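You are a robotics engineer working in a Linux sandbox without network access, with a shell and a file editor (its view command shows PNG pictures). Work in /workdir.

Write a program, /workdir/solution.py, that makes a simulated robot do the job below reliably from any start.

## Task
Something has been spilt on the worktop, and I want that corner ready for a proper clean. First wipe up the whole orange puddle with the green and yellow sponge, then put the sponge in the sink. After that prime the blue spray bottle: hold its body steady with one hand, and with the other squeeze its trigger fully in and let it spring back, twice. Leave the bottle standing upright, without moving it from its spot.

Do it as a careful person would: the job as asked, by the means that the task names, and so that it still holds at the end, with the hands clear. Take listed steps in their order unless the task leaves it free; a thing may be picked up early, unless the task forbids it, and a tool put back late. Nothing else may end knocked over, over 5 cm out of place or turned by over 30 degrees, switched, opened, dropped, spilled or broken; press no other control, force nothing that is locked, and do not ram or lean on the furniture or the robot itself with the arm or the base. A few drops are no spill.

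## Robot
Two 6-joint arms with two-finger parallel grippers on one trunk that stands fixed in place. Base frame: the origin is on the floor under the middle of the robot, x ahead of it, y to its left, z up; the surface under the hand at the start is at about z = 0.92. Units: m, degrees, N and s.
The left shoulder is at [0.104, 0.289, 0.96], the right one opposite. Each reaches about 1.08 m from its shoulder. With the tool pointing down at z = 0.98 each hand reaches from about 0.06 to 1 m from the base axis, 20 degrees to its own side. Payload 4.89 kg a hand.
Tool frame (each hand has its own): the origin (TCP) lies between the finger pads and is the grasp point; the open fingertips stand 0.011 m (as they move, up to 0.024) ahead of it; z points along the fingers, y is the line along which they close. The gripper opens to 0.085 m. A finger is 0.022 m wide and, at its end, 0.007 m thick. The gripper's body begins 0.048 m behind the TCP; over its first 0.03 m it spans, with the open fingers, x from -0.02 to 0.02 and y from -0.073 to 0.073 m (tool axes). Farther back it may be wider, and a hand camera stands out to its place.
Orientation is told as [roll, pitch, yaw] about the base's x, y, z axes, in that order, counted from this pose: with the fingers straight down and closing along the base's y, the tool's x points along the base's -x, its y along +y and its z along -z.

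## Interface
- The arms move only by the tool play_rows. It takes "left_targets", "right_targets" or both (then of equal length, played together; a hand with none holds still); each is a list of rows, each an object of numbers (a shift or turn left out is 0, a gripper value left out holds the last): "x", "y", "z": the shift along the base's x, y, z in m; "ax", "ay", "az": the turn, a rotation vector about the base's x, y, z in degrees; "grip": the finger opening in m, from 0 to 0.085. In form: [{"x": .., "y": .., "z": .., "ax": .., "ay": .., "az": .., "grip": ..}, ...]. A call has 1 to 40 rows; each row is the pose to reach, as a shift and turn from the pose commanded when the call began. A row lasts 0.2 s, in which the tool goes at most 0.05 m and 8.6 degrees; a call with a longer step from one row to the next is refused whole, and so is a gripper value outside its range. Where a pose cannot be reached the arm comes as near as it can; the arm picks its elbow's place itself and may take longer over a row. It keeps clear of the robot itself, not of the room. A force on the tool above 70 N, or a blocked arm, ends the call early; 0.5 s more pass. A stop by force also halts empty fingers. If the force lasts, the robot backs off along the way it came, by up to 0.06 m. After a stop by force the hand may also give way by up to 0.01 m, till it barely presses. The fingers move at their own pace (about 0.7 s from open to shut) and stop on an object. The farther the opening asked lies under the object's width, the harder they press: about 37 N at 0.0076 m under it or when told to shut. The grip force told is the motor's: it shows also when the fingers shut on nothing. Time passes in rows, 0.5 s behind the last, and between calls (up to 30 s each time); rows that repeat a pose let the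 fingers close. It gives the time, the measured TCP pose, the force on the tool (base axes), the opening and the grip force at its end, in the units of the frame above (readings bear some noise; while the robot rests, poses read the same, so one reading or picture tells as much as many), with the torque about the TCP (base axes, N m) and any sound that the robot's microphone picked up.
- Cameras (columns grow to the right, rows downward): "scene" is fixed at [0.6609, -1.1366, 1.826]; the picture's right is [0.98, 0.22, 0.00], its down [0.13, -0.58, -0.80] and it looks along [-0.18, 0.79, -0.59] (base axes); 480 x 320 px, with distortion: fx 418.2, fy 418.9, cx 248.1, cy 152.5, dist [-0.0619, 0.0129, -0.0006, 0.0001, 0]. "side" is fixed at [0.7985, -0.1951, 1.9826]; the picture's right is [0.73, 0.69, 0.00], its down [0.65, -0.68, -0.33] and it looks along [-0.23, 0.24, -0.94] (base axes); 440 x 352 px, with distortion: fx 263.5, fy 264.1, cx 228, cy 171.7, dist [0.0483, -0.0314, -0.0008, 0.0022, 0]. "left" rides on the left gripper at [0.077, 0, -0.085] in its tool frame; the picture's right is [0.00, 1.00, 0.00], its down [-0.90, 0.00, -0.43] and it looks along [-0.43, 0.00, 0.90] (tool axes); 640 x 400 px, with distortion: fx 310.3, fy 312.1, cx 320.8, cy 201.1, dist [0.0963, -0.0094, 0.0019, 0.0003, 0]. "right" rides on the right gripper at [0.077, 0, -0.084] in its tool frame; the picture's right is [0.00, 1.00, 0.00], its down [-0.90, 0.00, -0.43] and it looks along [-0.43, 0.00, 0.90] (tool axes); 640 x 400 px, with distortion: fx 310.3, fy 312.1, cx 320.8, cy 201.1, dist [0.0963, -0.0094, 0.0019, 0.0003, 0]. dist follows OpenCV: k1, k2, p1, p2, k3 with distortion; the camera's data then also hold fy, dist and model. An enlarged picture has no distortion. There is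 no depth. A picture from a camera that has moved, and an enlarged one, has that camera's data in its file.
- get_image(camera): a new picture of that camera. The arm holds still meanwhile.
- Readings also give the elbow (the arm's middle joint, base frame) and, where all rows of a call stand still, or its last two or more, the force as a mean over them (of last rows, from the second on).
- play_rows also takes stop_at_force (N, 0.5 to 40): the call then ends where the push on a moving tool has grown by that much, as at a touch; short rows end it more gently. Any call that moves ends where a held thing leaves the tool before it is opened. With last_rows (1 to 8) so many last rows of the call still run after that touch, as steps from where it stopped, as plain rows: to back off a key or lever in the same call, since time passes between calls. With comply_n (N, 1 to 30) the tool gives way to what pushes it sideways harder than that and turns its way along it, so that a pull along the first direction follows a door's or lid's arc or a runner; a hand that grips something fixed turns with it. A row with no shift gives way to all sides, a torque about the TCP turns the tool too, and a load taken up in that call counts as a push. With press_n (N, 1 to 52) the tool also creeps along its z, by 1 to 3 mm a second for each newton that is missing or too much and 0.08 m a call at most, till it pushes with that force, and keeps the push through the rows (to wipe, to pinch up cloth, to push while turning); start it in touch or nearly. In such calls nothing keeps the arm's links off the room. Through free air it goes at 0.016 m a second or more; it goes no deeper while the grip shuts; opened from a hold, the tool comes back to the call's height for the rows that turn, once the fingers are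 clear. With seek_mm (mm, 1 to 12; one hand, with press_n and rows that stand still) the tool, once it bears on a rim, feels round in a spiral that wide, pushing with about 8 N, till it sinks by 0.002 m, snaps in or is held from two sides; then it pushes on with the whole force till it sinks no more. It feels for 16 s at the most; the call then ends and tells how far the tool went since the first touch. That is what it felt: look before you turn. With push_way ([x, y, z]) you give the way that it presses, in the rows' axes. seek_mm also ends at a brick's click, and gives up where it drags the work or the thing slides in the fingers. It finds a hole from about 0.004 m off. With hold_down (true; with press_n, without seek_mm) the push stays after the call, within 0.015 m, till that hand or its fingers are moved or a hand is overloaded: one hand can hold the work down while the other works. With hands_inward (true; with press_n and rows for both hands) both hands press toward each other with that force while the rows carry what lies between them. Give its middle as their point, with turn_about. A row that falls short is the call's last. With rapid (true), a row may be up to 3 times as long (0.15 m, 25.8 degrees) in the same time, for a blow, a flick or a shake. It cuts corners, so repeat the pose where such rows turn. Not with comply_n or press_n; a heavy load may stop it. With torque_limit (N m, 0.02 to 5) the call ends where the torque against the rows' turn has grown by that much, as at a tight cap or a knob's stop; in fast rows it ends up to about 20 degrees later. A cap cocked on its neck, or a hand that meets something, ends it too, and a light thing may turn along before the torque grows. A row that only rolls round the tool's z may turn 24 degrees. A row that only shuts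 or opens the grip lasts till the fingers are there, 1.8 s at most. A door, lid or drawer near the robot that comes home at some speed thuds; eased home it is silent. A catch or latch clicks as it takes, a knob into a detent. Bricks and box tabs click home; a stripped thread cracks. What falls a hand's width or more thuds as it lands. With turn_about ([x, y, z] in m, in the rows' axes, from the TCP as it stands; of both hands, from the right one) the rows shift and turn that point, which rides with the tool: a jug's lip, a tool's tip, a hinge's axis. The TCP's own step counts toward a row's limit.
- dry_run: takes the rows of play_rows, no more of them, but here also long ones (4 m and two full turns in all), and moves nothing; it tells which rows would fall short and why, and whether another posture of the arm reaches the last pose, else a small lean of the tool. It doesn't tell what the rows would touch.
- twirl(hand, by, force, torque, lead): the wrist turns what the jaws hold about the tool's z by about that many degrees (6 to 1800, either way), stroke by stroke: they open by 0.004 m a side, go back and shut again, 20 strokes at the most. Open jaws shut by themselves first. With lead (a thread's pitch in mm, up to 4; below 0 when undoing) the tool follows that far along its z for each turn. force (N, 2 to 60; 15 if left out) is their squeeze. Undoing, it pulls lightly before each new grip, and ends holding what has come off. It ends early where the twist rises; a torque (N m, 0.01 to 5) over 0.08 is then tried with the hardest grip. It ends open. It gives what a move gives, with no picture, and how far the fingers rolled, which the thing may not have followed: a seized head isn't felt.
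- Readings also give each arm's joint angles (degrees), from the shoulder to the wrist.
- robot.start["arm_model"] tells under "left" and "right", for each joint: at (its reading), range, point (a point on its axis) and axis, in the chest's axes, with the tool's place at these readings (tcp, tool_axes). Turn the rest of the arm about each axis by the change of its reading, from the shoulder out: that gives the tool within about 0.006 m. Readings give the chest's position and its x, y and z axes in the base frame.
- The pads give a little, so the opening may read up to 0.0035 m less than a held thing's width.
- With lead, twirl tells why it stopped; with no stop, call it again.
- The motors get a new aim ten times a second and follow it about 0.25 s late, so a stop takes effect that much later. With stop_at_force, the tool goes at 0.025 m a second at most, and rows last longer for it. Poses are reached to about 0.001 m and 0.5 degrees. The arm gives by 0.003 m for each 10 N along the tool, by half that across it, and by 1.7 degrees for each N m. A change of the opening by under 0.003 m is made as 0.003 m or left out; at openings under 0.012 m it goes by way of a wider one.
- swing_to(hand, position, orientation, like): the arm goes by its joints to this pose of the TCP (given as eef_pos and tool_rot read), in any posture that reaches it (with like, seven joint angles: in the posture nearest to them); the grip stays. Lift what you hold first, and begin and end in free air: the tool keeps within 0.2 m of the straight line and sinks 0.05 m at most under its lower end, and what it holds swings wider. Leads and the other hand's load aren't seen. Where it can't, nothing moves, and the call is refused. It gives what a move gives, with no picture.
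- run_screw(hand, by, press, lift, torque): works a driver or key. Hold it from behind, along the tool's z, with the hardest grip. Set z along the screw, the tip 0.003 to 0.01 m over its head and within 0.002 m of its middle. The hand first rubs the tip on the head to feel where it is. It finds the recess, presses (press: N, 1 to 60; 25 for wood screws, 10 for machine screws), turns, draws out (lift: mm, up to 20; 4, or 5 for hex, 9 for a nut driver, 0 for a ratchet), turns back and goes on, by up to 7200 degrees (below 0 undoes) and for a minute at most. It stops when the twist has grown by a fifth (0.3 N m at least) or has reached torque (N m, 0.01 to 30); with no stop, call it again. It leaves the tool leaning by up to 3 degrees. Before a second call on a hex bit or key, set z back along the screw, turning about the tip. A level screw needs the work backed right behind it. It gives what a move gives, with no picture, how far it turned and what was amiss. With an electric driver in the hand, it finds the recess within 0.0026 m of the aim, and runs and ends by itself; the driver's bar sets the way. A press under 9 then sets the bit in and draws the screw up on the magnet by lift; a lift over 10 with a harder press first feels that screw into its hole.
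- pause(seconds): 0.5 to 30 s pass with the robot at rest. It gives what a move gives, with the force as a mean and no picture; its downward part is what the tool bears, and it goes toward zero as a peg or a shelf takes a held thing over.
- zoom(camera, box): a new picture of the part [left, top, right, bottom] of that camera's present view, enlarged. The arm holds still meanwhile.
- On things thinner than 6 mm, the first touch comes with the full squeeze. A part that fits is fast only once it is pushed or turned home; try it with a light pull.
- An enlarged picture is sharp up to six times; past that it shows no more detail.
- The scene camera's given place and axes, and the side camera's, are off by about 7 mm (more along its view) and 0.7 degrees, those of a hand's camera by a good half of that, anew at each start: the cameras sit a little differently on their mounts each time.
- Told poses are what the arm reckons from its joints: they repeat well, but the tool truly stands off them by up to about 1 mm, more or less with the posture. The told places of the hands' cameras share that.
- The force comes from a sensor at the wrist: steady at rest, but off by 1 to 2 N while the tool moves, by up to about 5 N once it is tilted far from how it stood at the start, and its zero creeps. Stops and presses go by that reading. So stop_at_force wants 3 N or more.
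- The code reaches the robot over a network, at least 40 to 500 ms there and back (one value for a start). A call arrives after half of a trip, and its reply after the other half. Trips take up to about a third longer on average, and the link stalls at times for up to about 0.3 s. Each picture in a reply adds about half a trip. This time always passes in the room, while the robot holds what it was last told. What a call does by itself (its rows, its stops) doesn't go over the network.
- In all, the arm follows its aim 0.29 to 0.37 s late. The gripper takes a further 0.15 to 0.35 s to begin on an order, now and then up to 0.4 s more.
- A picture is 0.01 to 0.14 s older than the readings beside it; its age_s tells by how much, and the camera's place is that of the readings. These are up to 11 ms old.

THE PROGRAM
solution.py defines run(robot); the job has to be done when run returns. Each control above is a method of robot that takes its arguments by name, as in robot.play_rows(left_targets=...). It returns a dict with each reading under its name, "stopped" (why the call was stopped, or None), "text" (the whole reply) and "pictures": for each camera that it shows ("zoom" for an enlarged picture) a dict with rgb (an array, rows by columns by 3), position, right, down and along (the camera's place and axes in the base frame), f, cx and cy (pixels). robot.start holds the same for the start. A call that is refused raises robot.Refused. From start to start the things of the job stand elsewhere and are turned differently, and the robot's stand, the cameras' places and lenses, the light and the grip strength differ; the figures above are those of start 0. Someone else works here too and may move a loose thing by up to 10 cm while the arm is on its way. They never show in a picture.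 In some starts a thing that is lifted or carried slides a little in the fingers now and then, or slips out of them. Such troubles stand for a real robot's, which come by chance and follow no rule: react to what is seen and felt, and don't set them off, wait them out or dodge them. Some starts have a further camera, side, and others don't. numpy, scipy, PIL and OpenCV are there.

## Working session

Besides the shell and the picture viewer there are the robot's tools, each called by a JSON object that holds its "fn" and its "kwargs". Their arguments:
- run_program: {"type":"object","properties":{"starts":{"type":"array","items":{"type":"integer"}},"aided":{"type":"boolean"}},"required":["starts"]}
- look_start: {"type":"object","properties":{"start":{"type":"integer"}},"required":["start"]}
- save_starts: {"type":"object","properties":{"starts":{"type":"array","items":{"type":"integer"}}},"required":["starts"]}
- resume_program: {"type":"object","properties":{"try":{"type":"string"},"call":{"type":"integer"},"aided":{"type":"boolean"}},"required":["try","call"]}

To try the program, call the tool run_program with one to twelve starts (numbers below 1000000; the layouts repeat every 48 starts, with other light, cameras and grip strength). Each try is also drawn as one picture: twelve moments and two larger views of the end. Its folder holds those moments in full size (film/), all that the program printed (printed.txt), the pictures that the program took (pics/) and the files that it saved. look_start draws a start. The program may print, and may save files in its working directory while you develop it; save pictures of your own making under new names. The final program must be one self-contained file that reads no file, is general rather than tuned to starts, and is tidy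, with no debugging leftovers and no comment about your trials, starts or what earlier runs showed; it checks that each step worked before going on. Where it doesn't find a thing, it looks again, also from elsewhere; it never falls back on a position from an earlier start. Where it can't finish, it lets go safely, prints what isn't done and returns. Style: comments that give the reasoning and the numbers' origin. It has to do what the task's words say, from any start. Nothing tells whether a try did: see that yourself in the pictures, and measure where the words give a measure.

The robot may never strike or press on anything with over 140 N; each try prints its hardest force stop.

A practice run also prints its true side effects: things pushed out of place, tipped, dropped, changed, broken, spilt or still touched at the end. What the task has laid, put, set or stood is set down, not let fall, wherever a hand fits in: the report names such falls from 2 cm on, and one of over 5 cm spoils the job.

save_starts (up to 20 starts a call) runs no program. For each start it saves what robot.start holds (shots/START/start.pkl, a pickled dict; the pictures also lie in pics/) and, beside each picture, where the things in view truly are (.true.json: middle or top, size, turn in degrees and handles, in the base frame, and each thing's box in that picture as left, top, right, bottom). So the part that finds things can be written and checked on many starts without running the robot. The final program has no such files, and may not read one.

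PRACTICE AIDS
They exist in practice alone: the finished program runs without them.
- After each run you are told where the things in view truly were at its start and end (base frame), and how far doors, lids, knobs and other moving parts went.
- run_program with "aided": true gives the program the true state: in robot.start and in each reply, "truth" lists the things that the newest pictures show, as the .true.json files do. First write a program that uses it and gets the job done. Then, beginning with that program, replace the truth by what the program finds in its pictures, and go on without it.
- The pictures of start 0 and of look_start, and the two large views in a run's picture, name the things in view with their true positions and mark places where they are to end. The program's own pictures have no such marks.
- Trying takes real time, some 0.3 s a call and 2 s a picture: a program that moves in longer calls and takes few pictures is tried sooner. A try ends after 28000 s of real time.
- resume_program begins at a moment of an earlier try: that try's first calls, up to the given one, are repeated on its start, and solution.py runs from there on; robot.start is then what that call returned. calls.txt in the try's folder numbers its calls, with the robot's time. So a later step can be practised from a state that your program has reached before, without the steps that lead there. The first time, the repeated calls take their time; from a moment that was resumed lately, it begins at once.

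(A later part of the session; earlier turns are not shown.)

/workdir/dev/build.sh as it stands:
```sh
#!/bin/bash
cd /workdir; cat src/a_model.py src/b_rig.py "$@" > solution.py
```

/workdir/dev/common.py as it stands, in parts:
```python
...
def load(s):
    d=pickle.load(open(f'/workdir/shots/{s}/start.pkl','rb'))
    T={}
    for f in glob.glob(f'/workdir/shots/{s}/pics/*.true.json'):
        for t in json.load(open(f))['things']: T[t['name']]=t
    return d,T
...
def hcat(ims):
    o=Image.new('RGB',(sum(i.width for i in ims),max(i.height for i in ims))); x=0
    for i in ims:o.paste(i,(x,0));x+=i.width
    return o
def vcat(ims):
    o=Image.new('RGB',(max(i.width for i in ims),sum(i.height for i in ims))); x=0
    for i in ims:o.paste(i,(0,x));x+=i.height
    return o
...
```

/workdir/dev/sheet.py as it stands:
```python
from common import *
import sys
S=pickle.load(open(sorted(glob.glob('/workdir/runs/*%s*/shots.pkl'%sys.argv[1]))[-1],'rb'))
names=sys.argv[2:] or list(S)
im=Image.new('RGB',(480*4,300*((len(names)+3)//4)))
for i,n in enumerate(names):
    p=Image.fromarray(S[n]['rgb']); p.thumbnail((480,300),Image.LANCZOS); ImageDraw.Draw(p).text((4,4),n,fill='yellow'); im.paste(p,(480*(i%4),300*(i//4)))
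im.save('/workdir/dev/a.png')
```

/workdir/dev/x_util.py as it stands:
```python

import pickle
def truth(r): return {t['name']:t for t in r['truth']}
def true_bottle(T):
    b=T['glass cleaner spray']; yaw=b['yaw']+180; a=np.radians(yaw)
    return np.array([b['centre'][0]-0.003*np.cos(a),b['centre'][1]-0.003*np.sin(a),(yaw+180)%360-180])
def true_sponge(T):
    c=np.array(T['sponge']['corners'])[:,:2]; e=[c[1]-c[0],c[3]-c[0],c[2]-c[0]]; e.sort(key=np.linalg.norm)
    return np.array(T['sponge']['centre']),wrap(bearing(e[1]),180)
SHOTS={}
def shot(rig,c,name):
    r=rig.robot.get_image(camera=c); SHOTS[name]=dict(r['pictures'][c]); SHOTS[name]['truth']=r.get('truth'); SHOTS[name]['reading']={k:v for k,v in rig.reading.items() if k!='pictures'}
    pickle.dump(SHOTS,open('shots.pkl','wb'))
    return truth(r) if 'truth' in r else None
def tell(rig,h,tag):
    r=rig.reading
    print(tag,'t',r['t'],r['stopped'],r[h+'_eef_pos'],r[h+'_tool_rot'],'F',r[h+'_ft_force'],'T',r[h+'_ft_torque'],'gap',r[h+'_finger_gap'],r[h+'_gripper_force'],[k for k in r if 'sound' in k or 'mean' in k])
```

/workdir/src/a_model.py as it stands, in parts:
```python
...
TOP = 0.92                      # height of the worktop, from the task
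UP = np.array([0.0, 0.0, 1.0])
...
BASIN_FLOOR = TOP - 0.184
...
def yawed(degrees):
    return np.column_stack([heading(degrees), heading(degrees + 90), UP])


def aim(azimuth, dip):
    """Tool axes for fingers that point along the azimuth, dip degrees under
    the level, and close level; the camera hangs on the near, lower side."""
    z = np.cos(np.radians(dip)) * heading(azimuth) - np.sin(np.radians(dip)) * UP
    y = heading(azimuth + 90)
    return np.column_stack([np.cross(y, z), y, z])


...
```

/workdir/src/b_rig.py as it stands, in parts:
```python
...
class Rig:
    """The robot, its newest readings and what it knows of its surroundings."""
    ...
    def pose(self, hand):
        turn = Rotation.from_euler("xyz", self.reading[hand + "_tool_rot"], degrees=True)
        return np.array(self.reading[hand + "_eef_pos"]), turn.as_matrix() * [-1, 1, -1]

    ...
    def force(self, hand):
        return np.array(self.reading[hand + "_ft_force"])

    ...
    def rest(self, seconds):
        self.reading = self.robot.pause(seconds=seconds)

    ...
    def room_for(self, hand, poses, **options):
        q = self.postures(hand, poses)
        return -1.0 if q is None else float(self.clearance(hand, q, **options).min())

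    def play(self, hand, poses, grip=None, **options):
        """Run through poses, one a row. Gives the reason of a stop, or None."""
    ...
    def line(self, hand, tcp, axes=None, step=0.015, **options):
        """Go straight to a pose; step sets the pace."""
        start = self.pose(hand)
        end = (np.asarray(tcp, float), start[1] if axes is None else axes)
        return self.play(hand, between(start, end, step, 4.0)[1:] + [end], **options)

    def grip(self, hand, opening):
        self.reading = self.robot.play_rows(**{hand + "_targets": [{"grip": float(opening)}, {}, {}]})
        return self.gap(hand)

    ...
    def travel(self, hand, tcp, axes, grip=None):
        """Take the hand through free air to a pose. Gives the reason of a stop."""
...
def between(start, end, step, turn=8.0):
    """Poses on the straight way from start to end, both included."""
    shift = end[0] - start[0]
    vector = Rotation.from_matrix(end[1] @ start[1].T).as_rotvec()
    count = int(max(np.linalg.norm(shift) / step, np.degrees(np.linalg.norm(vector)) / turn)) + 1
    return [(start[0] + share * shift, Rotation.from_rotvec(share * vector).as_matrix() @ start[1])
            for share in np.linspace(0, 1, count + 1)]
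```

{"fn": "run_program", "kwargs": {"starts": [1], "aided": true}}

```text
start 1: the program ran to its end; ended at 47 s after 25 calls; force stops 0; side effects: sponge is still touched; picture: runs/005_start1/film.png
truly, at the start (base frame, m): sponge middle [0.624, 0.058, 0.936]; sink top [0.614, -0.253, 0.736], turned -90.0 degrees; glass cleaner spray middle [0.668, 0.409, 1.055], turned -85.0 degrees; glass cleaner spray trigger middle [0.665, 0.446, 1.145], turned to -0.0 degrees (shut 0.0, open 20.0); deodorant can button middle [0.844, 0.622, 1.134], slid to -0.0 (shut 0.0, open 0.003); deodorant can middle [0.844, 0.622, 1.025], turned -40.0 degrees
truly, at the end (base frame, m): sponge middle [0.479, 0.482, 1.052]; sink top [0.614, -0.253, 0.736], turned -90.0 degrees; glass cleaner spray middle [0.668, 0.409, 1.055], turned -85.0 degrees; glass cleaner spray trigger middle [0.665, 0.446, 1.145], turned to -0.0 degrees (shut 0.0, open 20.0); cotton bud box lid middle [0.768, 0.688, 0.981], turned to -0.0 degrees (shut 0.0, open 110.0); cotton bud box middle [0.768, 0.688, 0.948], turned -86.0 degrees; deodorant can middle [0.844, 0.622, 1.025], turned -40.0 degrees; deodorant can button middle [0.844, 0.622, 1.134], slid to -0.0 (shut 0.0, open 0.003); wire basket middle [0.815, 0.678, 0.943], turned -90.0 degrees; air freshener can button middle [0.895, 0.619, 1.034], slid to -0.0 (shut 0.0, open 0.003); air freshener can middle [0.895, 0.619, 0.975], turned -40.0 degrees
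truly, parts that move: glass cleaner spray trigger turns from 0 (shut) to 20 (open) degrees: -0 at the start, -0 to -0 on the way, -0 at the end; deodorant can button slides from 0 (shut) to 3 (open) mm: -0 at the start, -0 to -0 on the way, -0 at the end; hand soap bottle pump slides from 0 (shut) to 13 (open) mm: -0 at the start, -0 to -0 on the way, -0 at the end; tap lever turns from 0 (shut) to 28 (open) degrees: -0 at the start, -0 to -0 on the way, -0 at the end; tap spout turns from 0 (shut) to -70 (open) degrees: 0 at the start, 0 to 0 on the way, 0 at the end; cotton bud box lid turns from 0 (shut) to 110 (open) degrees: -0 at the start, -0 to -0 on the way, -0 at the end; corner cupboard door turns from 0 (shut) to 88 (open) degrees: 0 at the start, 0 to 0 on the way, 0 at the end; air freshener can button slides from 0 (shut) to 3 (open) mm: -0 at the start, -0 to -0 on the way, -0 at the end

{'name': 'sponge', 'centre': [0.624, 0.058, 0.936], 'corners': [[0.678, 0.058, 0.923], [0.604, 0.108, 0.923], [0.57, 0.058, 0.923], [0.644, 0.008, 0.923]], 'top_z': 0.952}
up t 23.6 None [0.6233, 0.059, 1.0361] [0.1, -0.2, -34.2] F [0.3, -0.1, 0.0] T [0.01, 0.04, -0.01] gap 0.0453 6.1 []
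{'name': 'sponge', 'centre': [0.624, 0.059, 1.017], 'corners': [[0.677, 0.06, 1.005], [0.605, 0.109, 1.005], [0.57, 0.057, 1.004], [0.642, 0.008, 1.005]], 'top_z': 1.035}
pre t 29.4 None [0.4495, 0.4917, 1.0001] [-0.1, 0.3, -0.2] F [0.4, -0.7, 0.0] T [0.1, 0.09, -0.02] gap 0.0453 6.3 []
{'name': 'sponge', 'centre': [0.45, 0.492, 0.981], 'corners': [[0.493, 0.46, 0.969], [0.493, 0.523, 0.969], [0.406, 0.523, 0.969], [0.406, 0.461, 0.969]], 'top_z': 0.999}
pre2 t 31.2 None [0.449, 0.4919, 0.9557] [-0.1, 0.4, -0.2] F [0.2, -0.3, 0.5] T [0.04, 0.04, -0.01] gap 0.0453 6.7 []
z 0.031 t 32.5 None [0.4493, 0.4922, 0.952] [-0.1, 0.2, 0.3] F [0.2, -0.7, 3.2] T [0.03, 0.04, -0.01] gap 0.0456 7.2 []
z 0.029 t 33.7 None [0.4494, 0.4924, 0.9505] [-0.1, 0.2, 0.3] F [-0.3, -1.2, 5.2] T [0.07, 0.01, -0.01] gap 0.0456 7.6 []
z 0.027 t 35.8 None [0.4483, 0.4922, 0.947] [-0.2, -0.1, 0.4] F [0.8, -0.8, 6.2] T [0.06, 0.05, -0.03] gap 0.0496 7.7 []
z 0.025 t 37.9 None [0.4493, 0.492, 0.9453] [0.0, 0.2, 0.0] F [-0.5, -0.6, 8.5] T [0.04, 0.09, -0.02] gap 0.048 7.1 []
{'name': 'sponge', 'centre': [0.449, 0.492, 0.935], 'corners': [[0.494, 0.462, 0.923], [0.494, 0.522, 0.923], [0.405, 0.522, 0.923], [0.405, 0.462, 0.923]], 'top_z': 0.952}
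wiped t 41.4 None [0.4495, 0.3525, 0.9466] [0.3, 0.1, 0.0] F [0.3, 2.5, 5.8] T [0.17, 0.05, -0.02] gap 0.0477 6.6 []

right_ft_force: [-0.2, 1.5, -1.7]
right_ft_torque: [-0.18, -0.12, -0.07]
right_finger_gap: 0.0853
right_gripper_force: 0.0
right_joint angles: [-11.3, -22.9, 0.0, 82.2, 74.4, 77.0, -39.5]
right_elbow: [-0.101, -0.3809, 1.3509]
left joints allow a turn about the tool's z of: [160.0, -180.0]
chest position: [-0.0, -0.0001, 0.96]
chest axes: [[1.0, 0.0, 0.0001], [0.0, 1.0, 0.0], [-0.0001, 0.0, 1.0]]
{'name': 'sponge', 'centre': [0.45, 0.354, 0.936], 'corners': [[0.494, 0.323, 0.948], [0.494, 0.385, 0.924], [0.405, 0.385, 0.924], [0.406, 0.323, 0.948]], 'top_z': 0.953}
{'name': 'sponge', 'centre': [0.479, 0.482, 1.052], 'corners': [[0.523, 0.451, 1.04], [0.523, 0.513, 1.039], [0.436, 0.513, 1.039], [0.436, 0.45, 1.04]], 'top_z': 1.069}
after t 47.1 None [0.4786, 0.4818, 1.0697] [0.0, 0.2, 0.0] F [0.6, -0.2, 0.1] T [0.02, 0.09, -0.02] gap 0.0471 5.0 []
```

```bash
cd /workdir/dev && head -12 ../runs/005_start1/printed.txt | cut -c1-200; python3 sheet.py 005
```

```text
park t 3.6 None [0.4201, -0.2998, 1.3502] [0.1, -19.9, 29.9] F [0.0, 0.8, -2.2] T [-0.07, -0.1, -0.04] gap 0.0853 0.0 []
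over t 8.5 None [0.6239, 0.0578, 1.0562] [0.2, -0.2, -33.8] F [0.7, -0.2, 0.2] T [0.01, 0.1, -0.02] gap 0.0853 0.1 []
0.06251361918972612
down t 11.4 None [0.624, 0.0578, 0.9486] [0.2, -0.2, -33.8] F [0.5, -0.5, 0.2] T [0.05, 0.08, 0.01] gap 0.0853 0.0 []
grip 0.058 t 13.6 None [0.6239, 0.058, 0.9498] [0.0, 0.2, -33.8] F [0.9, -0.5, 2.1] T [0.07, 0.14, -0.01] gap 0.058 4.2 ['left_mean force', 'right_mean force']
grip 0.054 t 16.1 None [0.624, 0.0579, 0.9493] [0.0, 0.2, -33.8] F [0.3, -0.7, 2.7] T [0.11, 0.07, -0.01] gap 0.0555 4.5 ['left_mean force', 'right_mean force']
grip 0.05 t 18.4 None [0.624, 0.0576, 0.9506] [0.0, 0.0, -33.8] F [0.6, -0.4, 2.5] T [0.06, 0.09, -0.01] gap 0.0496 2.7 ['left_mean force', 'right_mean force']
grip 0.046 t 21.1 None [0.6243, 0.0574, 0.9491] [0.1, -0.1, -33.8] F [0.5, 0.0, 2.3] T [0.03, 0.11, -0.02] gap 0.0573 2.4 ['left_mean force', 'right_mean force']
{'name': 'sponge', 'centre': [0.624, 0.058, 0.936], 'corners': [[0.678, 0.058, 0.923], [0.604, 0.108, 0.923], [0.57, 0.058, 0.923], [0.644, 0.008, 0.923]], 'top_z': 0.952}
up t 23.6 None [0.6233, 0.059, 1.0361] [0.1, -0.2, -34.2] F [0.3, -0.1, 0.0] T [0.01, 0.04, -0.01] gap 0.0453 6.1 []
{'name': 'sponge', 'centre': [0.624, 0.059, 1.017], 'corners': [[0.677, 0.06, 1.005], [0.605, 0.109, 1.005], [0.57, 0.057, 1.004], [0.642, 0.008, 1.005]], 'top_z': 1.035}
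pre t 29.4 None [0.4495, 0.4917, 1.0001] [-0.1, 0.3, -0.2] F [0.4, -0.7, 0.0] T [0.1, 0.09, -0.02] gap 0.0453 6.3 []
```

View /workdir/dev/a.png

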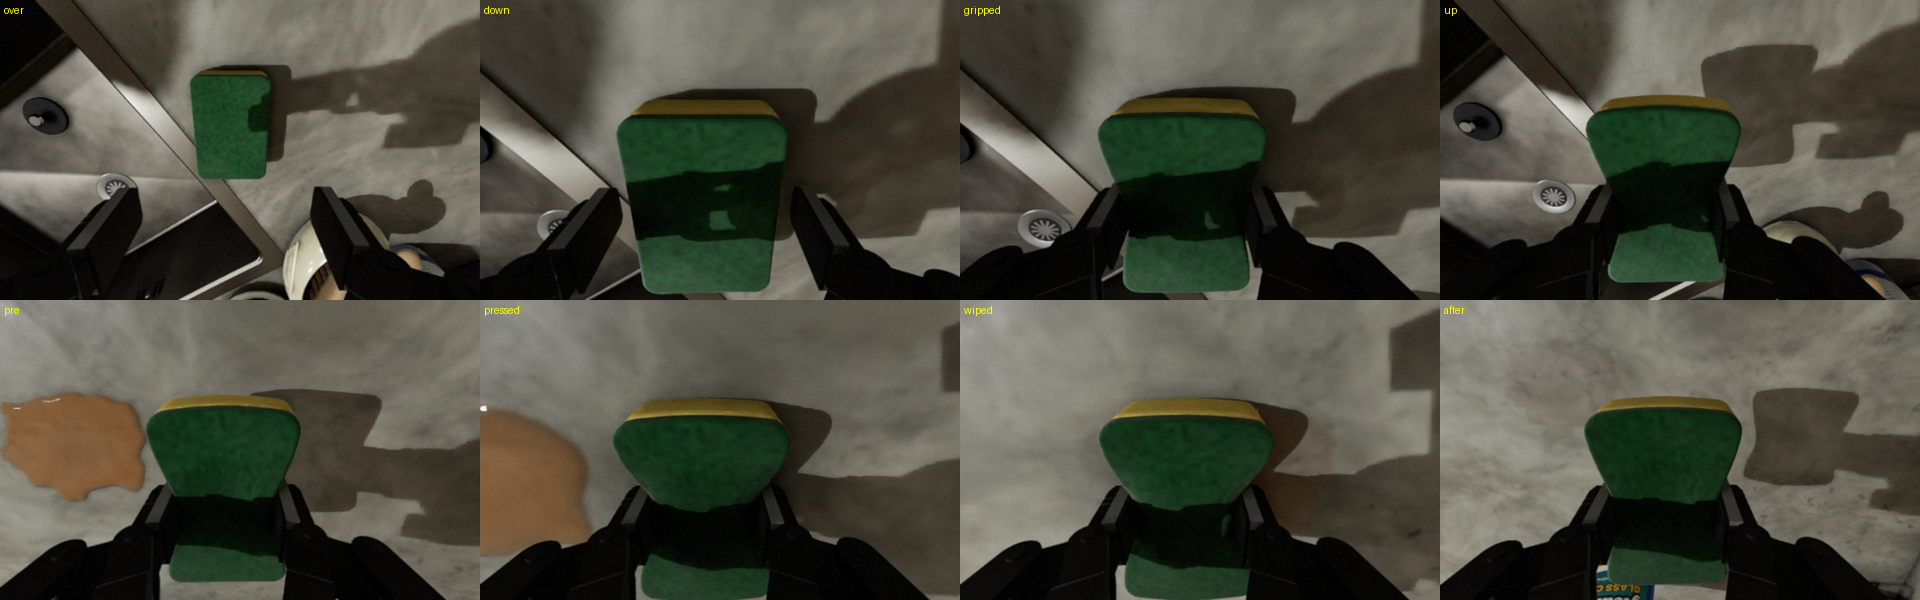

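```bash
cd /workdir/dev && python3 -c "
from common import *
S=pickle.load(open('../runs/005_start1/shots.pkl','rb'))
rows=[]
for n in ['wiped','after']:
    a=S[n]['rgb']; f=cv2.GaussianBlur(a.astype(np.float32),(0,0),1.5)
    o=(f[...,0]-f[...,2])/(f.sum(-1)/3+5)
    rows.append(hcat([Image.fromarray(a),Image.fromarray(np.clip(o*600,0,255).astype(np.uint8)).convert('RGB')]))
vcat(rows).save('a.png')
"; cat ../runs/005_start1/calls.txt | head -30 | tr '\n' ';'
```

```text
1 3.6 s play_rows;2 8.5 s play_rows;3 8.7 s get_image;4 11.4 s play_rows;5 11.5 s get_image;6 13.6 s play_rows;7 16.1 s play_rows;8 18.4 s play_rows;9 21.1 s play_rows;10 21.2 s get_image;11 23.6 s play_rows;12 23.7 s get_image;13 29.4 s play_rows;14 29.6 s get_image;15 31.2 s play_rows;16 32.5 s play_rows;17 33.7 s play_rows;18 35.8 s play_rows;19 37.9 s play_rows;20 38.1 s get_image;21 41.4 s play_rows;22 41.6 s get_image;23 44.1 s play_rows;24 47.1 s play_rows;25 47.3 s get_image;
```

View /workdir/dev/a.png

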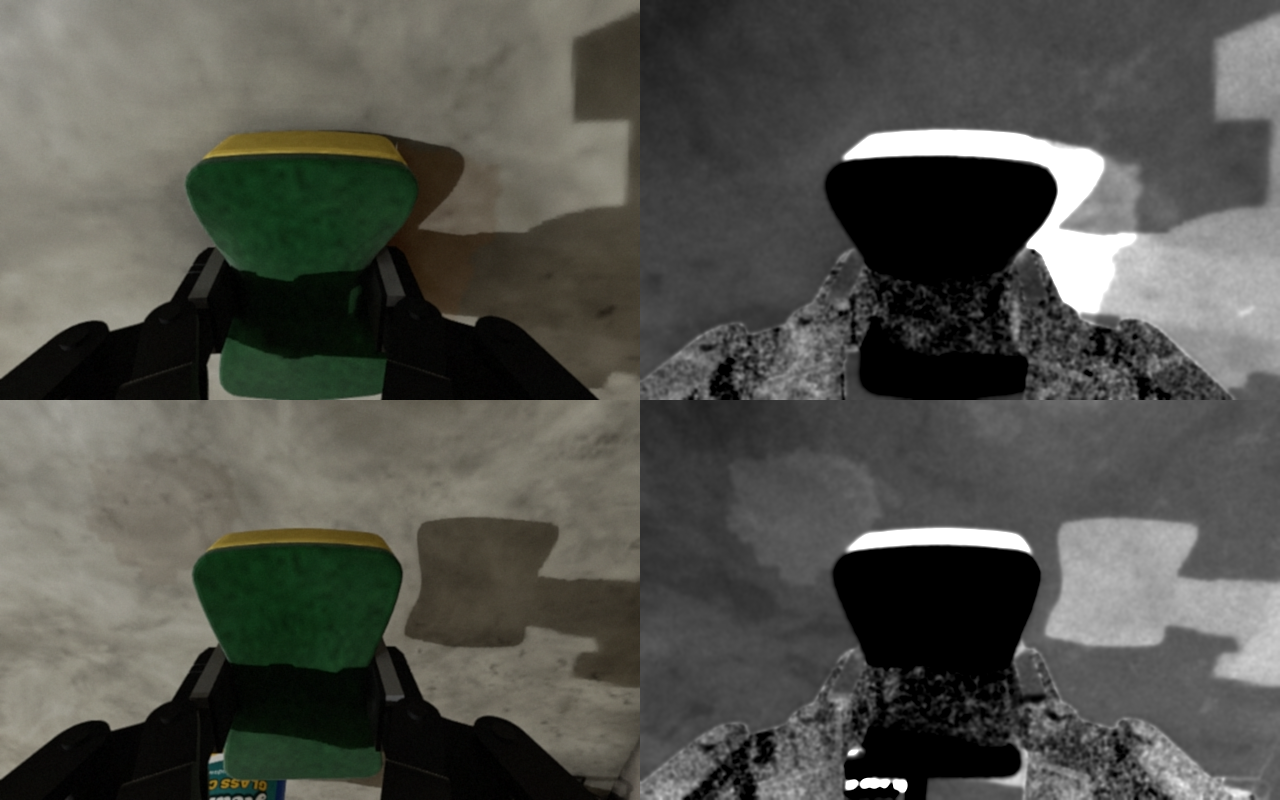

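```bash
cd /workdir/dev && cat > x2.py <<'E'

def run(robot):
    rig=Rig(robot); h='left'
    rig.sink=np.array([0.614,-0.253]); rig.bottle=np.array([0.668,0.406,95.])
    P=np.r_[rig.sink+[-0.165,0.635],TOP]; R=aim(0,90)
    def look(n):
        rig.line(h,P+[0.07,0.04,0.15],R); shot(rig,h,n)
    look('l0'); rig.rest(10); shot(rig,h,'l1')
    for k in range(2):
        rig.line(h,P+[0,0.09,0.05]); rig.line(h,P+[0,0.09,0.031])
        p,_=rig.pose(h); p0=p.copy(); poses=[(p,R)]*2
        for w in ([-0.015,0.09],[-0.015,-0.09],[0.015,-0.09],[0.015,0.09]):
            q=np.r_[P[:2]+w,p0[2]]; poses+=between((p,R),(q,R),0.015)[1:]; p=q
        rig.play(h,poses,press_n=6); tell(rig,h,'wiped')
        rig.line(h,rig.pose(h)[0]+UP*0.06)
        look('w%d'%k)
    S=np.r_[rig.sink+[-0.02,0.12],BASIN_FLOOR]
    R=aim(-60,90)
    print(rig.room_for(h,[(S+UP*0.03,R)],ignore=('worktop',)))
    rig.travel(h,S+UP*0.3,R); shot(rig,h,'oversink')
    rig.line(h,S+UP*0.05); tell(rig,h,'low')
    rig.line(h,S+UP*0.02,step=0.003,stop_at_force=3); tell(rig,h,'touch'); print(shot(rig,h,'touch')['sponge'])
    rig.grip(h,0.085); tell(rig,h,'open'); print(shot(rig,h,'open')['sponge'])
    rig.line(h,S+UP*0.3); print(shot(rig,h,'left')['sponge'])
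E
./build.sh dev/x_util.py dev/x2.py
```

```text
(no output)
```

{"fn": "resume_program", "kwargs": {"try": "runs/005_start1", "call": 24, "aided": true}}

```text
start 1: the program ran to its end; ended at 113 s after 25 calls; force stops 0; side effects: none; picture: runs/006_start1/film.png
truly, at the start (base frame, m): sponge middle [0.624, 0.058, 0.936]; sink top [0.614, -0.253, 0.736], turned -90.0 degrees; glass cleaner spray middle [0.668, 0.409, 1.055], turned -85.0 degrees; glass cleaner spray trigger middle [0.665, 0.446, 1.145], turned to -0.0 degrees (shut 0.0, open 20.0); deodorant can button middle [0.844, 0.622, 1.134], slid to -0.0 (shut 0.0, open 0.003); deodorant can middle [0.844, 0.622, 1.025], turned -40.0 degrees
truly, at the end (base frame, m): sponge middle [0.594, -0.133, 0.752]; sink top [0.614, -0.253, 0.736], turned -90.0 degrees; glass cleaner spray middle [0.668, 0.409, 1.055], turned -85.0 degrees; glass cleaner spray trigger middle [0.665, 0.446, 1.145], turned to -0.0 degrees (shut 0.0, open 20.0); tap lever middle [0.841, -0.229, 1.011], turned to -0.0 degrees (shut 0.0, open 28.0); soap bar middle [0.873, -0.071, 0.937], turned -26.0 degrees; nail brush middle [0.827, 0.051, 0.966], turned -50.0 degrees; china duck middle [0.82, 0.061, 0.985], turned -50.0 degrees; soap saucer middle [0.876, -0.072, 0.929], turned -90.0 degrees; tap spout middle [0.841, -0.296, 1.143], turned to 0.0 degrees (shut 0.0, open -70.0); sink plug middle [0.494, -0.233, 0.75], turned -90.0 degrees; hand soap bottle pump middle [0.902, 0.123, 1.084], slid to -0.0 (shut 0.0, open 0.013); hand soap bottle middle [0.898, 0.128, 0.991], turned 40.0 degrees
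truly, parts that move: glass cleaner spray trigger turns from 0 (shut) to 20 (open) degrees: -0 at the start, -0 to -0 on the way, -0 at the end; deodorant can button slides from 0 (shut) to 3 (open) mm: -0 at the start, -0 to -0 on the way, -0 at the end; hand soap bottle pump slides from 0 (shut) to 13 (open) mm: -0 at the start, -0 to -0 on the way, -0 at the end; tap lever turns from 0 (shut) to 28 (open) degrees: -0 at the start, -0 to -0 on the way, -0 at the end; tap spout turns from 0 (shut) to -70 (open) degrees: 0 at the start, 0 to 0 on the way, 0 at the end; cotton bud box lid turns from 0 (shut) to 110 (open) degrees: -0 at the start, -0 to -0 on the way, -0 at the end; corner cupboard door turns from 0 (shut) to 88 (open) degrees: 0 at the start, 0 to 0 on the way, 0 at the end; air freshener can button slides from 0 (shut) to 3 (open) mm: -0 at the start, -0 to -0 on the way, -0 at the end
wiped t 71.5 None [0.4642, 0.471, 0.9465] [-0.3, -0.4, 0.0] F [0.6, -3.9, 5.8] T [0.03, 0.07, -0.03] gap 0.0477 7.6 []
wiped t 87.3 None [0.4637, 0.4702, 0.9463] [-0.4, -0.3, 0.1] F [0.5, -3.9, 5.6] T [0.02, 0.07, -0.01] gap 0.0477 6.7 []
0.04399999999999997
low t 103.0 None [0.5945, -0.1328, 0.7859] [0.1, 0.0, -59.8] F [-0.2, -0.5, 0.1] T [0.09, 0.0, -0.01] gap 0.0471 5.5 []
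touch t 105.4 stopped in row 9 (left hand): the force on the tool changed by as much as was asked; the commanded pose now lies on the row's line, as far along as the tool got [0.5938, -0.133, 0.7677] [0.1, 0.0, -59.8] F [0.9, -0.4, 1.5] T [0.06, 0.1, -0.02] gap 0.0477 6.1 []
{'name': 'sponge', 'centre': [0.594, -0.134, 0.753], 'corners': [[0.643, -0.157, 0.74], [0.599, -0.08, 0.74], [0.546, -0.111, 0.739], [0.589, -0.187, 0.739]], 'top_z': 0.769}
open t 107.7 None [0.5937, -0.133, 0.7673] [0.1, 0.0, -60.3] F [0.4, -0.2, 0.7] T [0.01, 0.07, -0.02] gap 0.0853 0.1 ['left_mean force', 'right_mean force']
{'name': 'sponge', 'centre': [0.594, -0.133, 0.752], 'corners': [[0.642, -0.157, 0.753], [0.597, -0.08, 0.765], [0.545, -0.109, 0.765], [0.59, -0.187, 0.765]], 'top_z': 0.768}
{'name': 'sponge', 'centre': [0.594, -0.133, 0.752], 'corners': [[0.642, -0.157, 0.753], [0.597, -0.08, 0.765], [0.545, -0.109, 0.765], [0.59, -0.187, 0.765]], 'top_z': 0.768}
```

```bash
cd /workdir/dev && python3 -c "
from common import *
S=pickle.load(open('../runs/006_start1/shots.pkl','rb'))
rows=[]
for n in ['l0','l1','w0','w1']:
    a=S[n]['rgb'][:250,80:560]; f=cv2.GaussianBlur(a.astype(np.float32),(0,0),1.5)
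    o=(f[...,0]-f[...,2])/(f.sum(-1)/3+5)
    rows.append(vcat([Image.fromarray(a),Image.fromarray(np.clip((o-0.08)*1500,0,255).astype(np.uint8)).convert('RGB')]))
vcat([hcat(rows),hcat([Image.fromarray(S[n]['rgb']).resize((480,300)) for n in ['oversink','touch','open','left']])]).save('a.png')
"
```

```text
(no output)
```

View /workdir/dev/a.png

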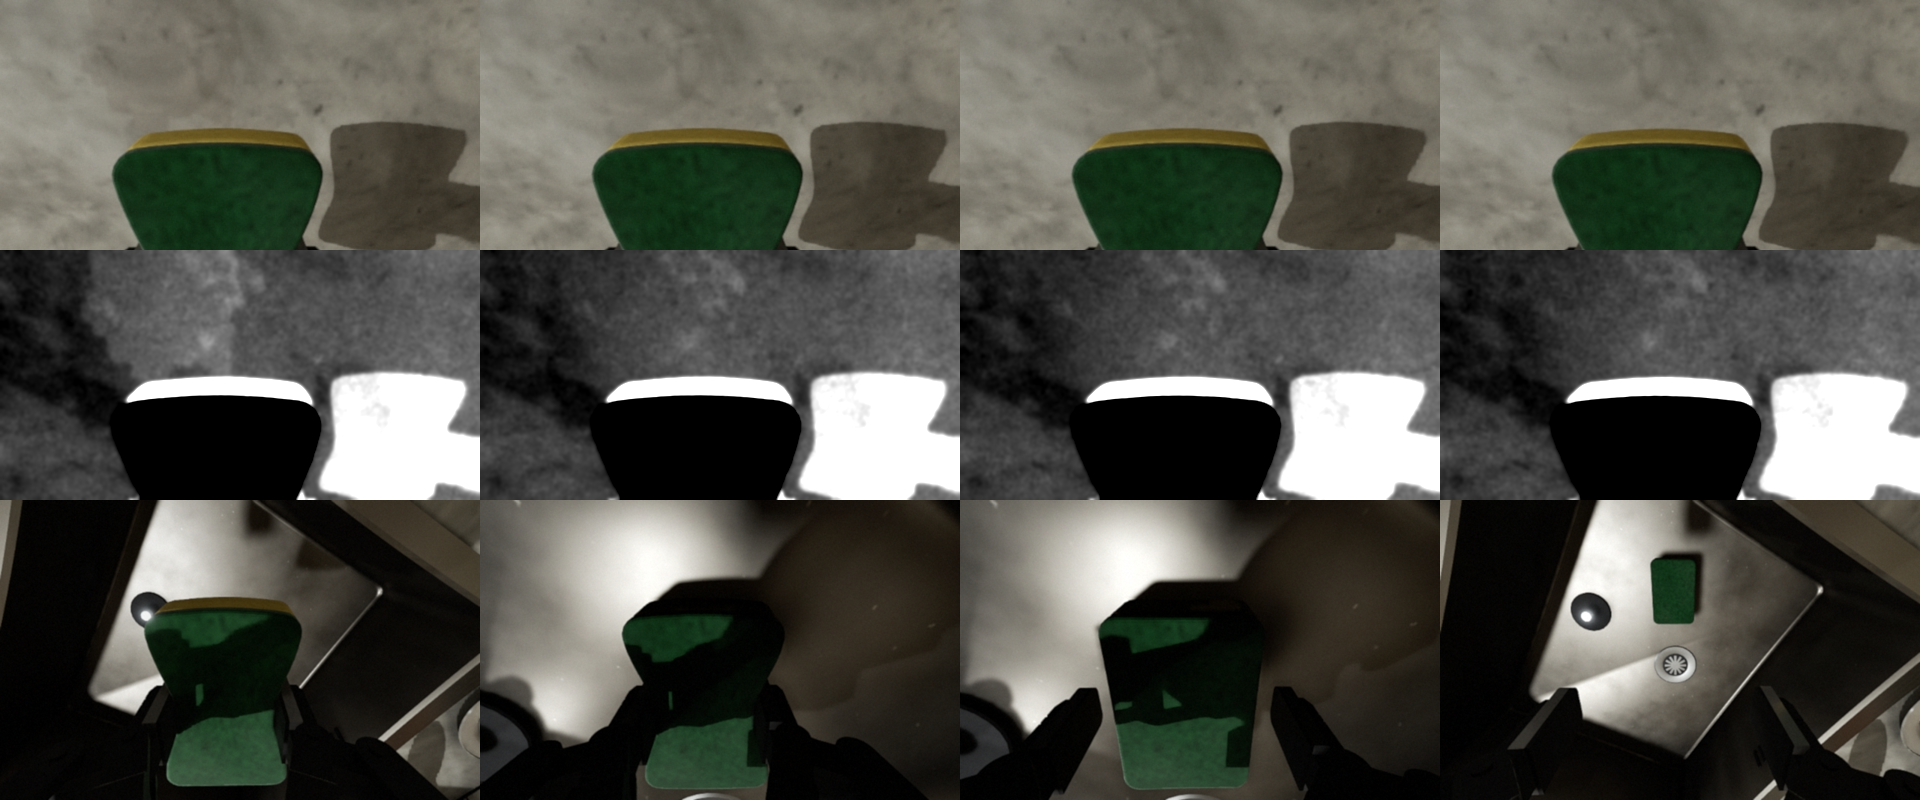

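```bash
cd /workdir/dev && tail -2 ../runs/006_start1/calls.txt; cat > x3.py <<'E'

def run(robot):
    rig=Rig(robot)
    rig.sink=np.array([0.614,-0.253]); b=rig.bottle=np.array([0.668,0.406,95.])
    O=np.r_[b[:2],TOP]; Rb=yawed(b[2])
    def tb(c,n):
        T=shot(rig,c,n); B=T.get('glass cleaner spray',{}); print('    ',n,B.get('centre'),B.get('yaw'),B.get('tilt'),'trig',T.get('glass cleaner spray trigger',{}).get('now'))
    H,Q='right','left'
    RQ=aim(b[2]-90,20); t=np.radians(20); zq=0.222-0.011/np.cos(t)-0.012*np.tan(t)
    pq=O+Rb@[0.0155,0,zq]
    rig.travel(Q,pq-0.09*RQ[:,2],RQ); tell(rig,Q,'preQ'); tb(Q,'preQ')
    RH=aim(b[2],30); ph=O+Rb@[-0.022,0,0.085]
    rig.travel(H,ph-0.09*RH[:,2],RH); tell(rig,H,'preH'); tb(H,'preH')
    rig.line(H,ph,RH,step=0.008); tell(rig,H,'H'); tb(H,'H')
    rig.grip(H,0.045); tell(rig,H,'held'); tb(H,'held')
    rig.line(Q,pq,RQ,step=0.008); tell(rig,Q,'Q'); tb(Q,'Q')
    rig.grip(Q,0.068); tell(rig,Q,'g68'); tb(Q,'g68')
    for g,u in ((0.058,0.0135),(0.052,0.0105),(0.040,0.009)):
        rig.line(Q,O+Rb@[u,0,zq],RQ,grip=g); rig.rest(0.8); tell(rig,Q,'g%s'%g); tell(rig,H,'   H'); tb(Q,'g%s'%g)
    rig.line(Q,pq,RQ,grip=0.075); rig.rest(0.8); tell(rig,Q,'open'); tb(Q,'open')
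    rig.line(Q,O+Rb@[0.009,0,zq],RQ,grip=0.035); rig.rest(0.8); tell(rig,Q,'again'); tell(rig,H,'   H'); tb(Q,'again')
    rig.line(Q,pq,RQ,grip=0.085); rig.rest(0.8); tell(rig,Q,'open'); tb(Q,'open2')
    rig.line(Q,pq-0.06*RQ[:,2],RQ); rig.grip(Q,0.0); tell(rig,Q,'shut')
    pp=O+Rb@[0.066,0,0.212]-0.008*RQ[:,2]
    rig.line(Q,pp-0.05*RQ[:,2],RQ); rig.line(Q,pp,RQ,step=0.008); tell(rig,Q,'push0'); tb(Q,'push0')
    for k in range(1,9):
        rig.line(Q,pp-Rb[:,0]*(0.008+0.003*k),RQ); tell(rig,Q,'push%d'%k); tell(rig,H,'   H'); tb(Q,'push%d'%k)
        if np.linalg.norm(rig.force(Q))>25: break
    rig.line(Q,pp,RQ,step=0.008); tb(Q,'back')
    rig.line(Q,pp-0.08*RQ[:,2],RQ)
    rig.grip(H,0.085); rig.line(H,ph-0.09*RH[:,2],RH); tb(H,'end')
E
./build.sh dev/x_util.py dev/x3.py
```

```text
48 112.6 s play_rows
49 112.7 s get_image
```

{"fn": "resume_program", "kwargs": {"try": "runs/006_start1", "call": 48, "aided": true}}

```text
start 1: the program ran to its end; ended at 192 s after 57 calls; force stops 0; side effects: none; picture: runs/007_start1/film.png
truly, at the start (base frame, m): sponge middle [0.624, 0.058, 0.936]; sink top [0.614, -0.253, 0.736], turned -90.0 degrees; glass cleaner spray middle [0.668, 0.409, 1.055], turned -85.0 degrees; glass cleaner spray trigger middle [0.665, 0.446, 1.145], turned to -0.0 degrees (shut 0.0, open 20.0); deodorant can button middle [0.844, 0.622, 1.134], slid to -0.0 (shut 0.0, open 0.003); deodorant can middle [0.844, 0.622, 1.025], turned -40.0 degrees
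truly, at the end (base frame, m): sponge middle [0.594, -0.133, 0.752]; sink top [0.614, -0.253, 0.736], turned -90.0 degrees; glass cleaner spray middle [0.669, 0.411, 1.055], turned -85.0 degrees; glass cleaner spray trigger middle [0.666, 0.448, 1.145], turned to -0.0 degrees (shut 0.0, open 20.0); china duck middle [0.82, 0.061, 0.985], turned -50.0 degrees; hand soap bottle pump middle [0.902, 0.123, 1.084], slid to -0.0 (shut 0.0, open 0.013); hand soap bottle middle [0.898, 0.128, 0.991], turned 40.0 degrees; nail brush middle [0.827, 0.051, 0.966], turned -50.0 degrees; deodorant can button middle [0.844, 0.622, 1.134], slid to -0.0 (shut 0.0, open 0.003); deodorant can middle [0.844, 0.622, 1.025], turned -40.0 degrees; cotton bud box lid middle [0.768, 0.688, 0.981], turned to -0.0 degrees (shut 0.0, open 110.0); cotton bud box middle [0.768, 0.688, 0.948], turned -86.0 degrees; air freshener can button middle [0.895, 0.619, 1.034], slid to -0.0 (shut 0.0, open 0.003); air freshener can middle [0.895, 0.619, 0.975], turned -40.0 degrees; wire basket middle [0.815, 0.678, 0.943], turned -90.0 degrees; soap bar middle [0.873, -0.071, 0.937], turned -26.0 degrees
truly, parts that move: glass cleaner spray trigger turns from 0 (shut) to 20 (open) degrees: -0 at the start, -0 to 20 on the way, -0 at the end; deodorant can button slides from 0 (shut) to 3 (open) mm: -0 at the start, -0 to -0 on the way, -0 at the end; cotton bud box lid turns from 0 (shut) to 110 (open) degrees: -0 at the start, -0 to -0 on the way, -0 at the end; air freshener can button slides from 0 (shut) to 3 (open) mm: -0 at the start, -0 to -0 on the way, -0 at the end; tap lever turns from 0 (shut) to 28 (open) degrees: -0 at the start, -0 to -0 on the way, -0 at the end; tap spout turns from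 0 (shut) to -70 (open) degrees: 0 at the start, 0 to 0 on the way, 0 at the end; hand soap bottle pump slides from 0 (shut) to 13 (open) mm: -0 at the start, -0 to -0 on the way, -0 at the end; sink cupboard door turns from 0 (shut) to 100 (open) degrees: 0 at the start, 0 to 0 on the way, 0 at the end
ap 0.0 16.4 []
     push0 [0.669, 0.408, 1.055] -85.0 1 trig -0.0
push1 t 172.2 None [0.6557, 0.4614, 1.1352] [-0.2, -70.1, 5.1] F [1.8, 2.6, 0.7] T [-0.03, -0.2, 0.15] gap 0.0 15.9 []
   H t 172.2 None [0.6713, 0.3825, 1.0054] [0.7, -60.9, 94.3] F [-0.7, -3.1, -3.1] T [0.53, 0.06, 0.26] gap 0.0561 29.2 []
     push1 [0.669, 0.407, 1.056] -85.0 1 trig -0.0
push2 t 173.7 None [0.6558, 0.4577, 1.1353] [-0.3, -70.2, 5.3] F [2.4, 4.5, 1.8] T [-0.07, -0.17, 0.11] gap 0.0 16.5 []
   H t 173.7 None [0.6713, 0.381, 1.0057] [0.8, -60.9, 94.3] F [-2.0, -6.6, -2.8] T [0.5, 0.06, 0.28] gap 0.0561 29.0 []
     push2 [0.669, 0.405, 1.056] -85.0 2 trig 1.4
push3 t 175.1 None [0.6563, 0.4543, 1.1343] [-0.2, -69.7, 5.4] F [1.0, 4.6, 0.5] T [-0.05, -0.27, 0.15] gap 0.0 15.8 []
   H t 175.1 None [0.6718, 0.3804, 1.0062] [1.1, -60.9, 93.9] F [-1.8, -8.3, -3.0] T [0.5, 0.14, 0.21] gap 0.0561 28.8 []
     push3 [0.67, 0.403, 1.056] -85.0 2 trig 2.7
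push4 t 176.6 None [0.6565, 0.4513, 1.1348] [-0.2, -69.7, 5.3] F [1.6, 5.1, 0.5] T [-0.06, -0.26, 0.14] gap 0.0 15.4 []
   H t 176.6 None [0.6722, 0.3799, 1.0066] [0.9, -60.9, 94.1] F [-1.0, -9.7, -3.2] T [0.57, 0.13, 0.28] gap 0.0561 28.7 []
     push4 [0.671, 0.402, 1.057] -85.0 3 trig 4.0
push5 t 178.1 None [0.6568, 0.4478, 1.1346] [0.7, -70.4, 4.3] F [1.4, 5.0, 0.9] T [-0.04, -0.22, 0.21] gap 0.0 15.7 []
   H t 178.1 None [0.6725, 0.3791, 1.0073] [0.8, -60.9, 94.2] F [-0.5, -11.2, -2.7] T [0.61, 0.14, 0.3] gap 0.0561 28.6 []
     push5 [0.671, 0.401, 1.057] -85.0 4 trig 6.1
push6 t 179.6 None [0.6571, 0.4461, 1.1345] [-0.6, -69.8, 5.2] F [2.0, 5.6, 0.9] T [-0.04, -0.17, 0.23] gap 0.0 16.0 []
   H t 179.6 None [0.6727, 0.379, 1.0075] [0.7, -60.9, 94.2] F [-0.2, -11.3, -1.8] T [0.52, 0.12, 0.3] gap 0.0561 28.5 []
     push6 [0.671, 0.401, 1.057] -85.0 4 trig 7.6
push7 t 181.0 None [0.6573, 0.4426, 1.1352] [0.3, -70.0, 4.9] F [1.4, 6.8, 0.6] T [-0.06, -0.22, 0.11] gap 0.0 16.0 []
   H t 181.0 None [0.6727, 0.3783, 1.0079] [0.6, -60.9, 94.3] F [-0.2, -12.3, -1.0] T [0.49, 0.11, 0.3] gap 0.0561 28.5 []
     push7 [0.671, 0.399, 1.058] -85.0 5 trig 9.0
push8 t 182.5 None [0.6575, 0.4386, 1.1346] [0.2, -70.1, 4.9] F [1.1, 6.5, 0.1] T [-0.04, -0.27, 0.21] gap 0.0 15.8 []
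   H t 182.5 None [0.6731, 0.3779, 1.0083] [0.8, -60.9, 94.1] F [0.3, -13.6, -0.1] T [0.51, 0.14, 0.3] gap 0.0561 28.6 []
     push8 [0.672, 0.398, 1.058] -85.0 6 trig 11.5
     back [0.67, 0.406, 1.056] -85.0 2 trig -0.0
     end [0.669, 0.411, 1.055] -85.0 0 trig -0.0
```

```bash
cd /workdir/dev && head -36 ../runs/007_start1/printed.txt | sed 's/\[.left_mean.*//' | cut -c1-170; python3 sheet.py 007 preQ preH H held Q g68 g0.058 g0.052 g0.04 open again push8
```

```text
preQ t 120.0 None [0.5827, 0.4134, 1.1571] [-0.6, -70.2, 5.7] F [1.7, -1.4, -1.3] T [0.03, -0.21, 0.15] gap 0.0853 0.2 []
     preQ [0.668, 0.409, 1.055] -85.0 0 trig -0.0
preH t 128.0 None [0.6766, 0.3063, 1.0496] [0.2, -59.9, 94.7] F [1.2, -0.6, -2.4] T [0.3, 0.08, 0.2] gap 0.0853 0.0 []
     preH [0.668, 0.409, 1.055] -85.0 0 trig -0.0
H t 131.6 None [0.6698, 0.3844, 1.0052] [0.0, -60.2, 95.0] F [1.6, -0.4, -2.8] T [0.32, 0.1, 0.24] gap 0.0853 0.1 []
     H [0.668, 0.409, 1.055] -85.0 0 trig -0.0
held t 133.9 None [0.67, 0.3843, 1.0052] [0.0, -60.2, 95.0] F [2.0, -1.6, -2.6] T [0.22, 0.1, 0.33] gap 0.0561 29.0 
     held [0.668, 0.409, 1.055] -85.0 0 trig -0.0
Q t 137.5 None [0.6666, 0.4216, 1.1258] [-0.6, -70.1, 5.7] F [1.2, -1.6, -1.5] T [0.03, -0.23, 0.2] gap 0.0853 0.1 []
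     Q [0.668, 0.409, 1.055] -85.0 0 trig -0.0
g68 t 139.8 None [0.6666, 0.4216, 1.1257] [-0.6, -70.1, 5.7] F [1.4, -1.4, -1.3] T [0.02, -0.2, 0.17] gap 0.0685 0.1 
     g68 [0.668, 0.409, 1.055] -85.0 0 trig -0.0
g0.058 t 144.2 None [0.6658, 0.4188, 1.1272] [-1.5, -70.1, 5.9] F [0.7, -2.8, 1.1] T [-0.33, -0.32, 0.17] gap 0.0583 11.1 
   H t 144.2 None [0.6708, 0.3841, 1.0053] [0.8, -60.2, 94.2] F [2.3, 1.3, -2.3] T [0.11, -0.04, 0.11] gap 0.0561 28.7 
     g0.058 [0.668, 0.409, 1.055] -85.0 0 trig 7.8
g0.052 t 148.1 None [0.6676, 0.4181, 1.1247] [0.7, -69.9, 4.6] F [0.7, -0.4, -1.4] T [-0.33, -0.3, 0.1] gap 0.0623 9.0 
   H t 148.1 None [0.6709, 0.3829, 1.0055] [0.7, -60.8, 94.3] F [1.6, -1.0, -3.2] T [0.5, 0.14, 0.24] gap 0.0561 28.6 
     g0.052 [0.669, 0.408, 1.055] -85.0 1 trig 10.7
g0.04 t 151.0 None [0.6672, 0.4147, 1.1251] [-1.2, -70.0, 6.1] F [-0.1, -2.8, -7.9] T [-0.35, -0.39, 0.11] gap 0.0521 27.4 
   H t 151.0 None [0.6713, 0.3835, 1.0055] [1.5, -60.5, 93.5] F [2.8, 1.7, -1.9] T [0.5, 0.4, 0.16] gap 0.0561 28.6 
     g0.04 [0.67, 0.408, 1.055] -85.0 1 trig 20.0
open t 154.6 None [0.6665, 0.4218, 1.1274] [1.6, -70.1, 3.4] F [1.2, -1.5, -1.5] T [0.05, -0.25, 0.19] gap 0.0753 0.0 
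     open [0.669, 0.408, 1.055] -85.0 1 trig -0.0
again t 158.2 None [0.666, 0.4137, 1.1263] [-1.4, -70.0, 6.0] F [-1.4, -3.2, -1.1] T [-0.26, -0.22, 0.05] gap 0.0524 29.0 
   H t 158.2 None [0.6718, 0.3831, 1.0055] [1.8, -60.5, 93.2] F [4.8, 1.8, -2.0] T [0.1, 0.16, 0.22] gap 0.0561 29.1 
     again [0.671, 0.408, 1.055] -85.0 1 trig 20.0
open t 161.8 None [0.6676, 0.4224, 1.1256] [1.6, -69.8, 3.7] F [1.3, -1.1, -1.3] T [0.0, -0.22, 0.12] gap 0.0853 0.0 
     open2 [0.669, 0.408, 1.055] -85.0 1 trig -0.0
shut t 166.5 None [0.6107, 0.4166, 1.1459] [0.0, -70.0, 5.3] F [1.1, -1.0, -1.3] T [0.01, -0.22, 0.1] gap 0.0 15.8 
push0 t 170.7 None [0.6546, 0.4707, 1.1346] [0.0, -70.0, 4.8] F [1.2, -1.4, -1.0] T [0.03, -0.18, 0.17] gap 0.0 16.4 []
     push0 [0.669, 0.408, 1.055] -85.0 1 trig -0.0
push1 t 172.2 None [0.6557, 0.4614, 1.1352] [-0.2, -70.1, 5.1] F [1.8, 2.6, 0.7] T [-0.03, -0.2, 0.15] gap 0.0 15.9 []
   H t 172.2 None [0.6713, 0.3825, 1.0054] [0.7, -60.9, 94.3] F [-0.7, -3.1, -3.1] T [0.53, 0.06, 0.26] gap 0.0561 29.2 []
     push1 [0.669, 0.407, 1.056] -85.0 1 trig -0.0
push2 t 173.7 None [0.6558, 0.4577, 1.1353] [-0.3, -70.2, 5.3] F [2.4, 4.5, 1.8] T [-0.07, -0.17, 0.11] gap 0.0 16.5 []
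   H t 173.7 None [0.6713, 0.381, 1.0057] [0.8, -60.9, 94.3] F [-2.0, -6.6, -2.8] T [0.5, 0.06, 0.28] gap 0.0561 29.0 []
```

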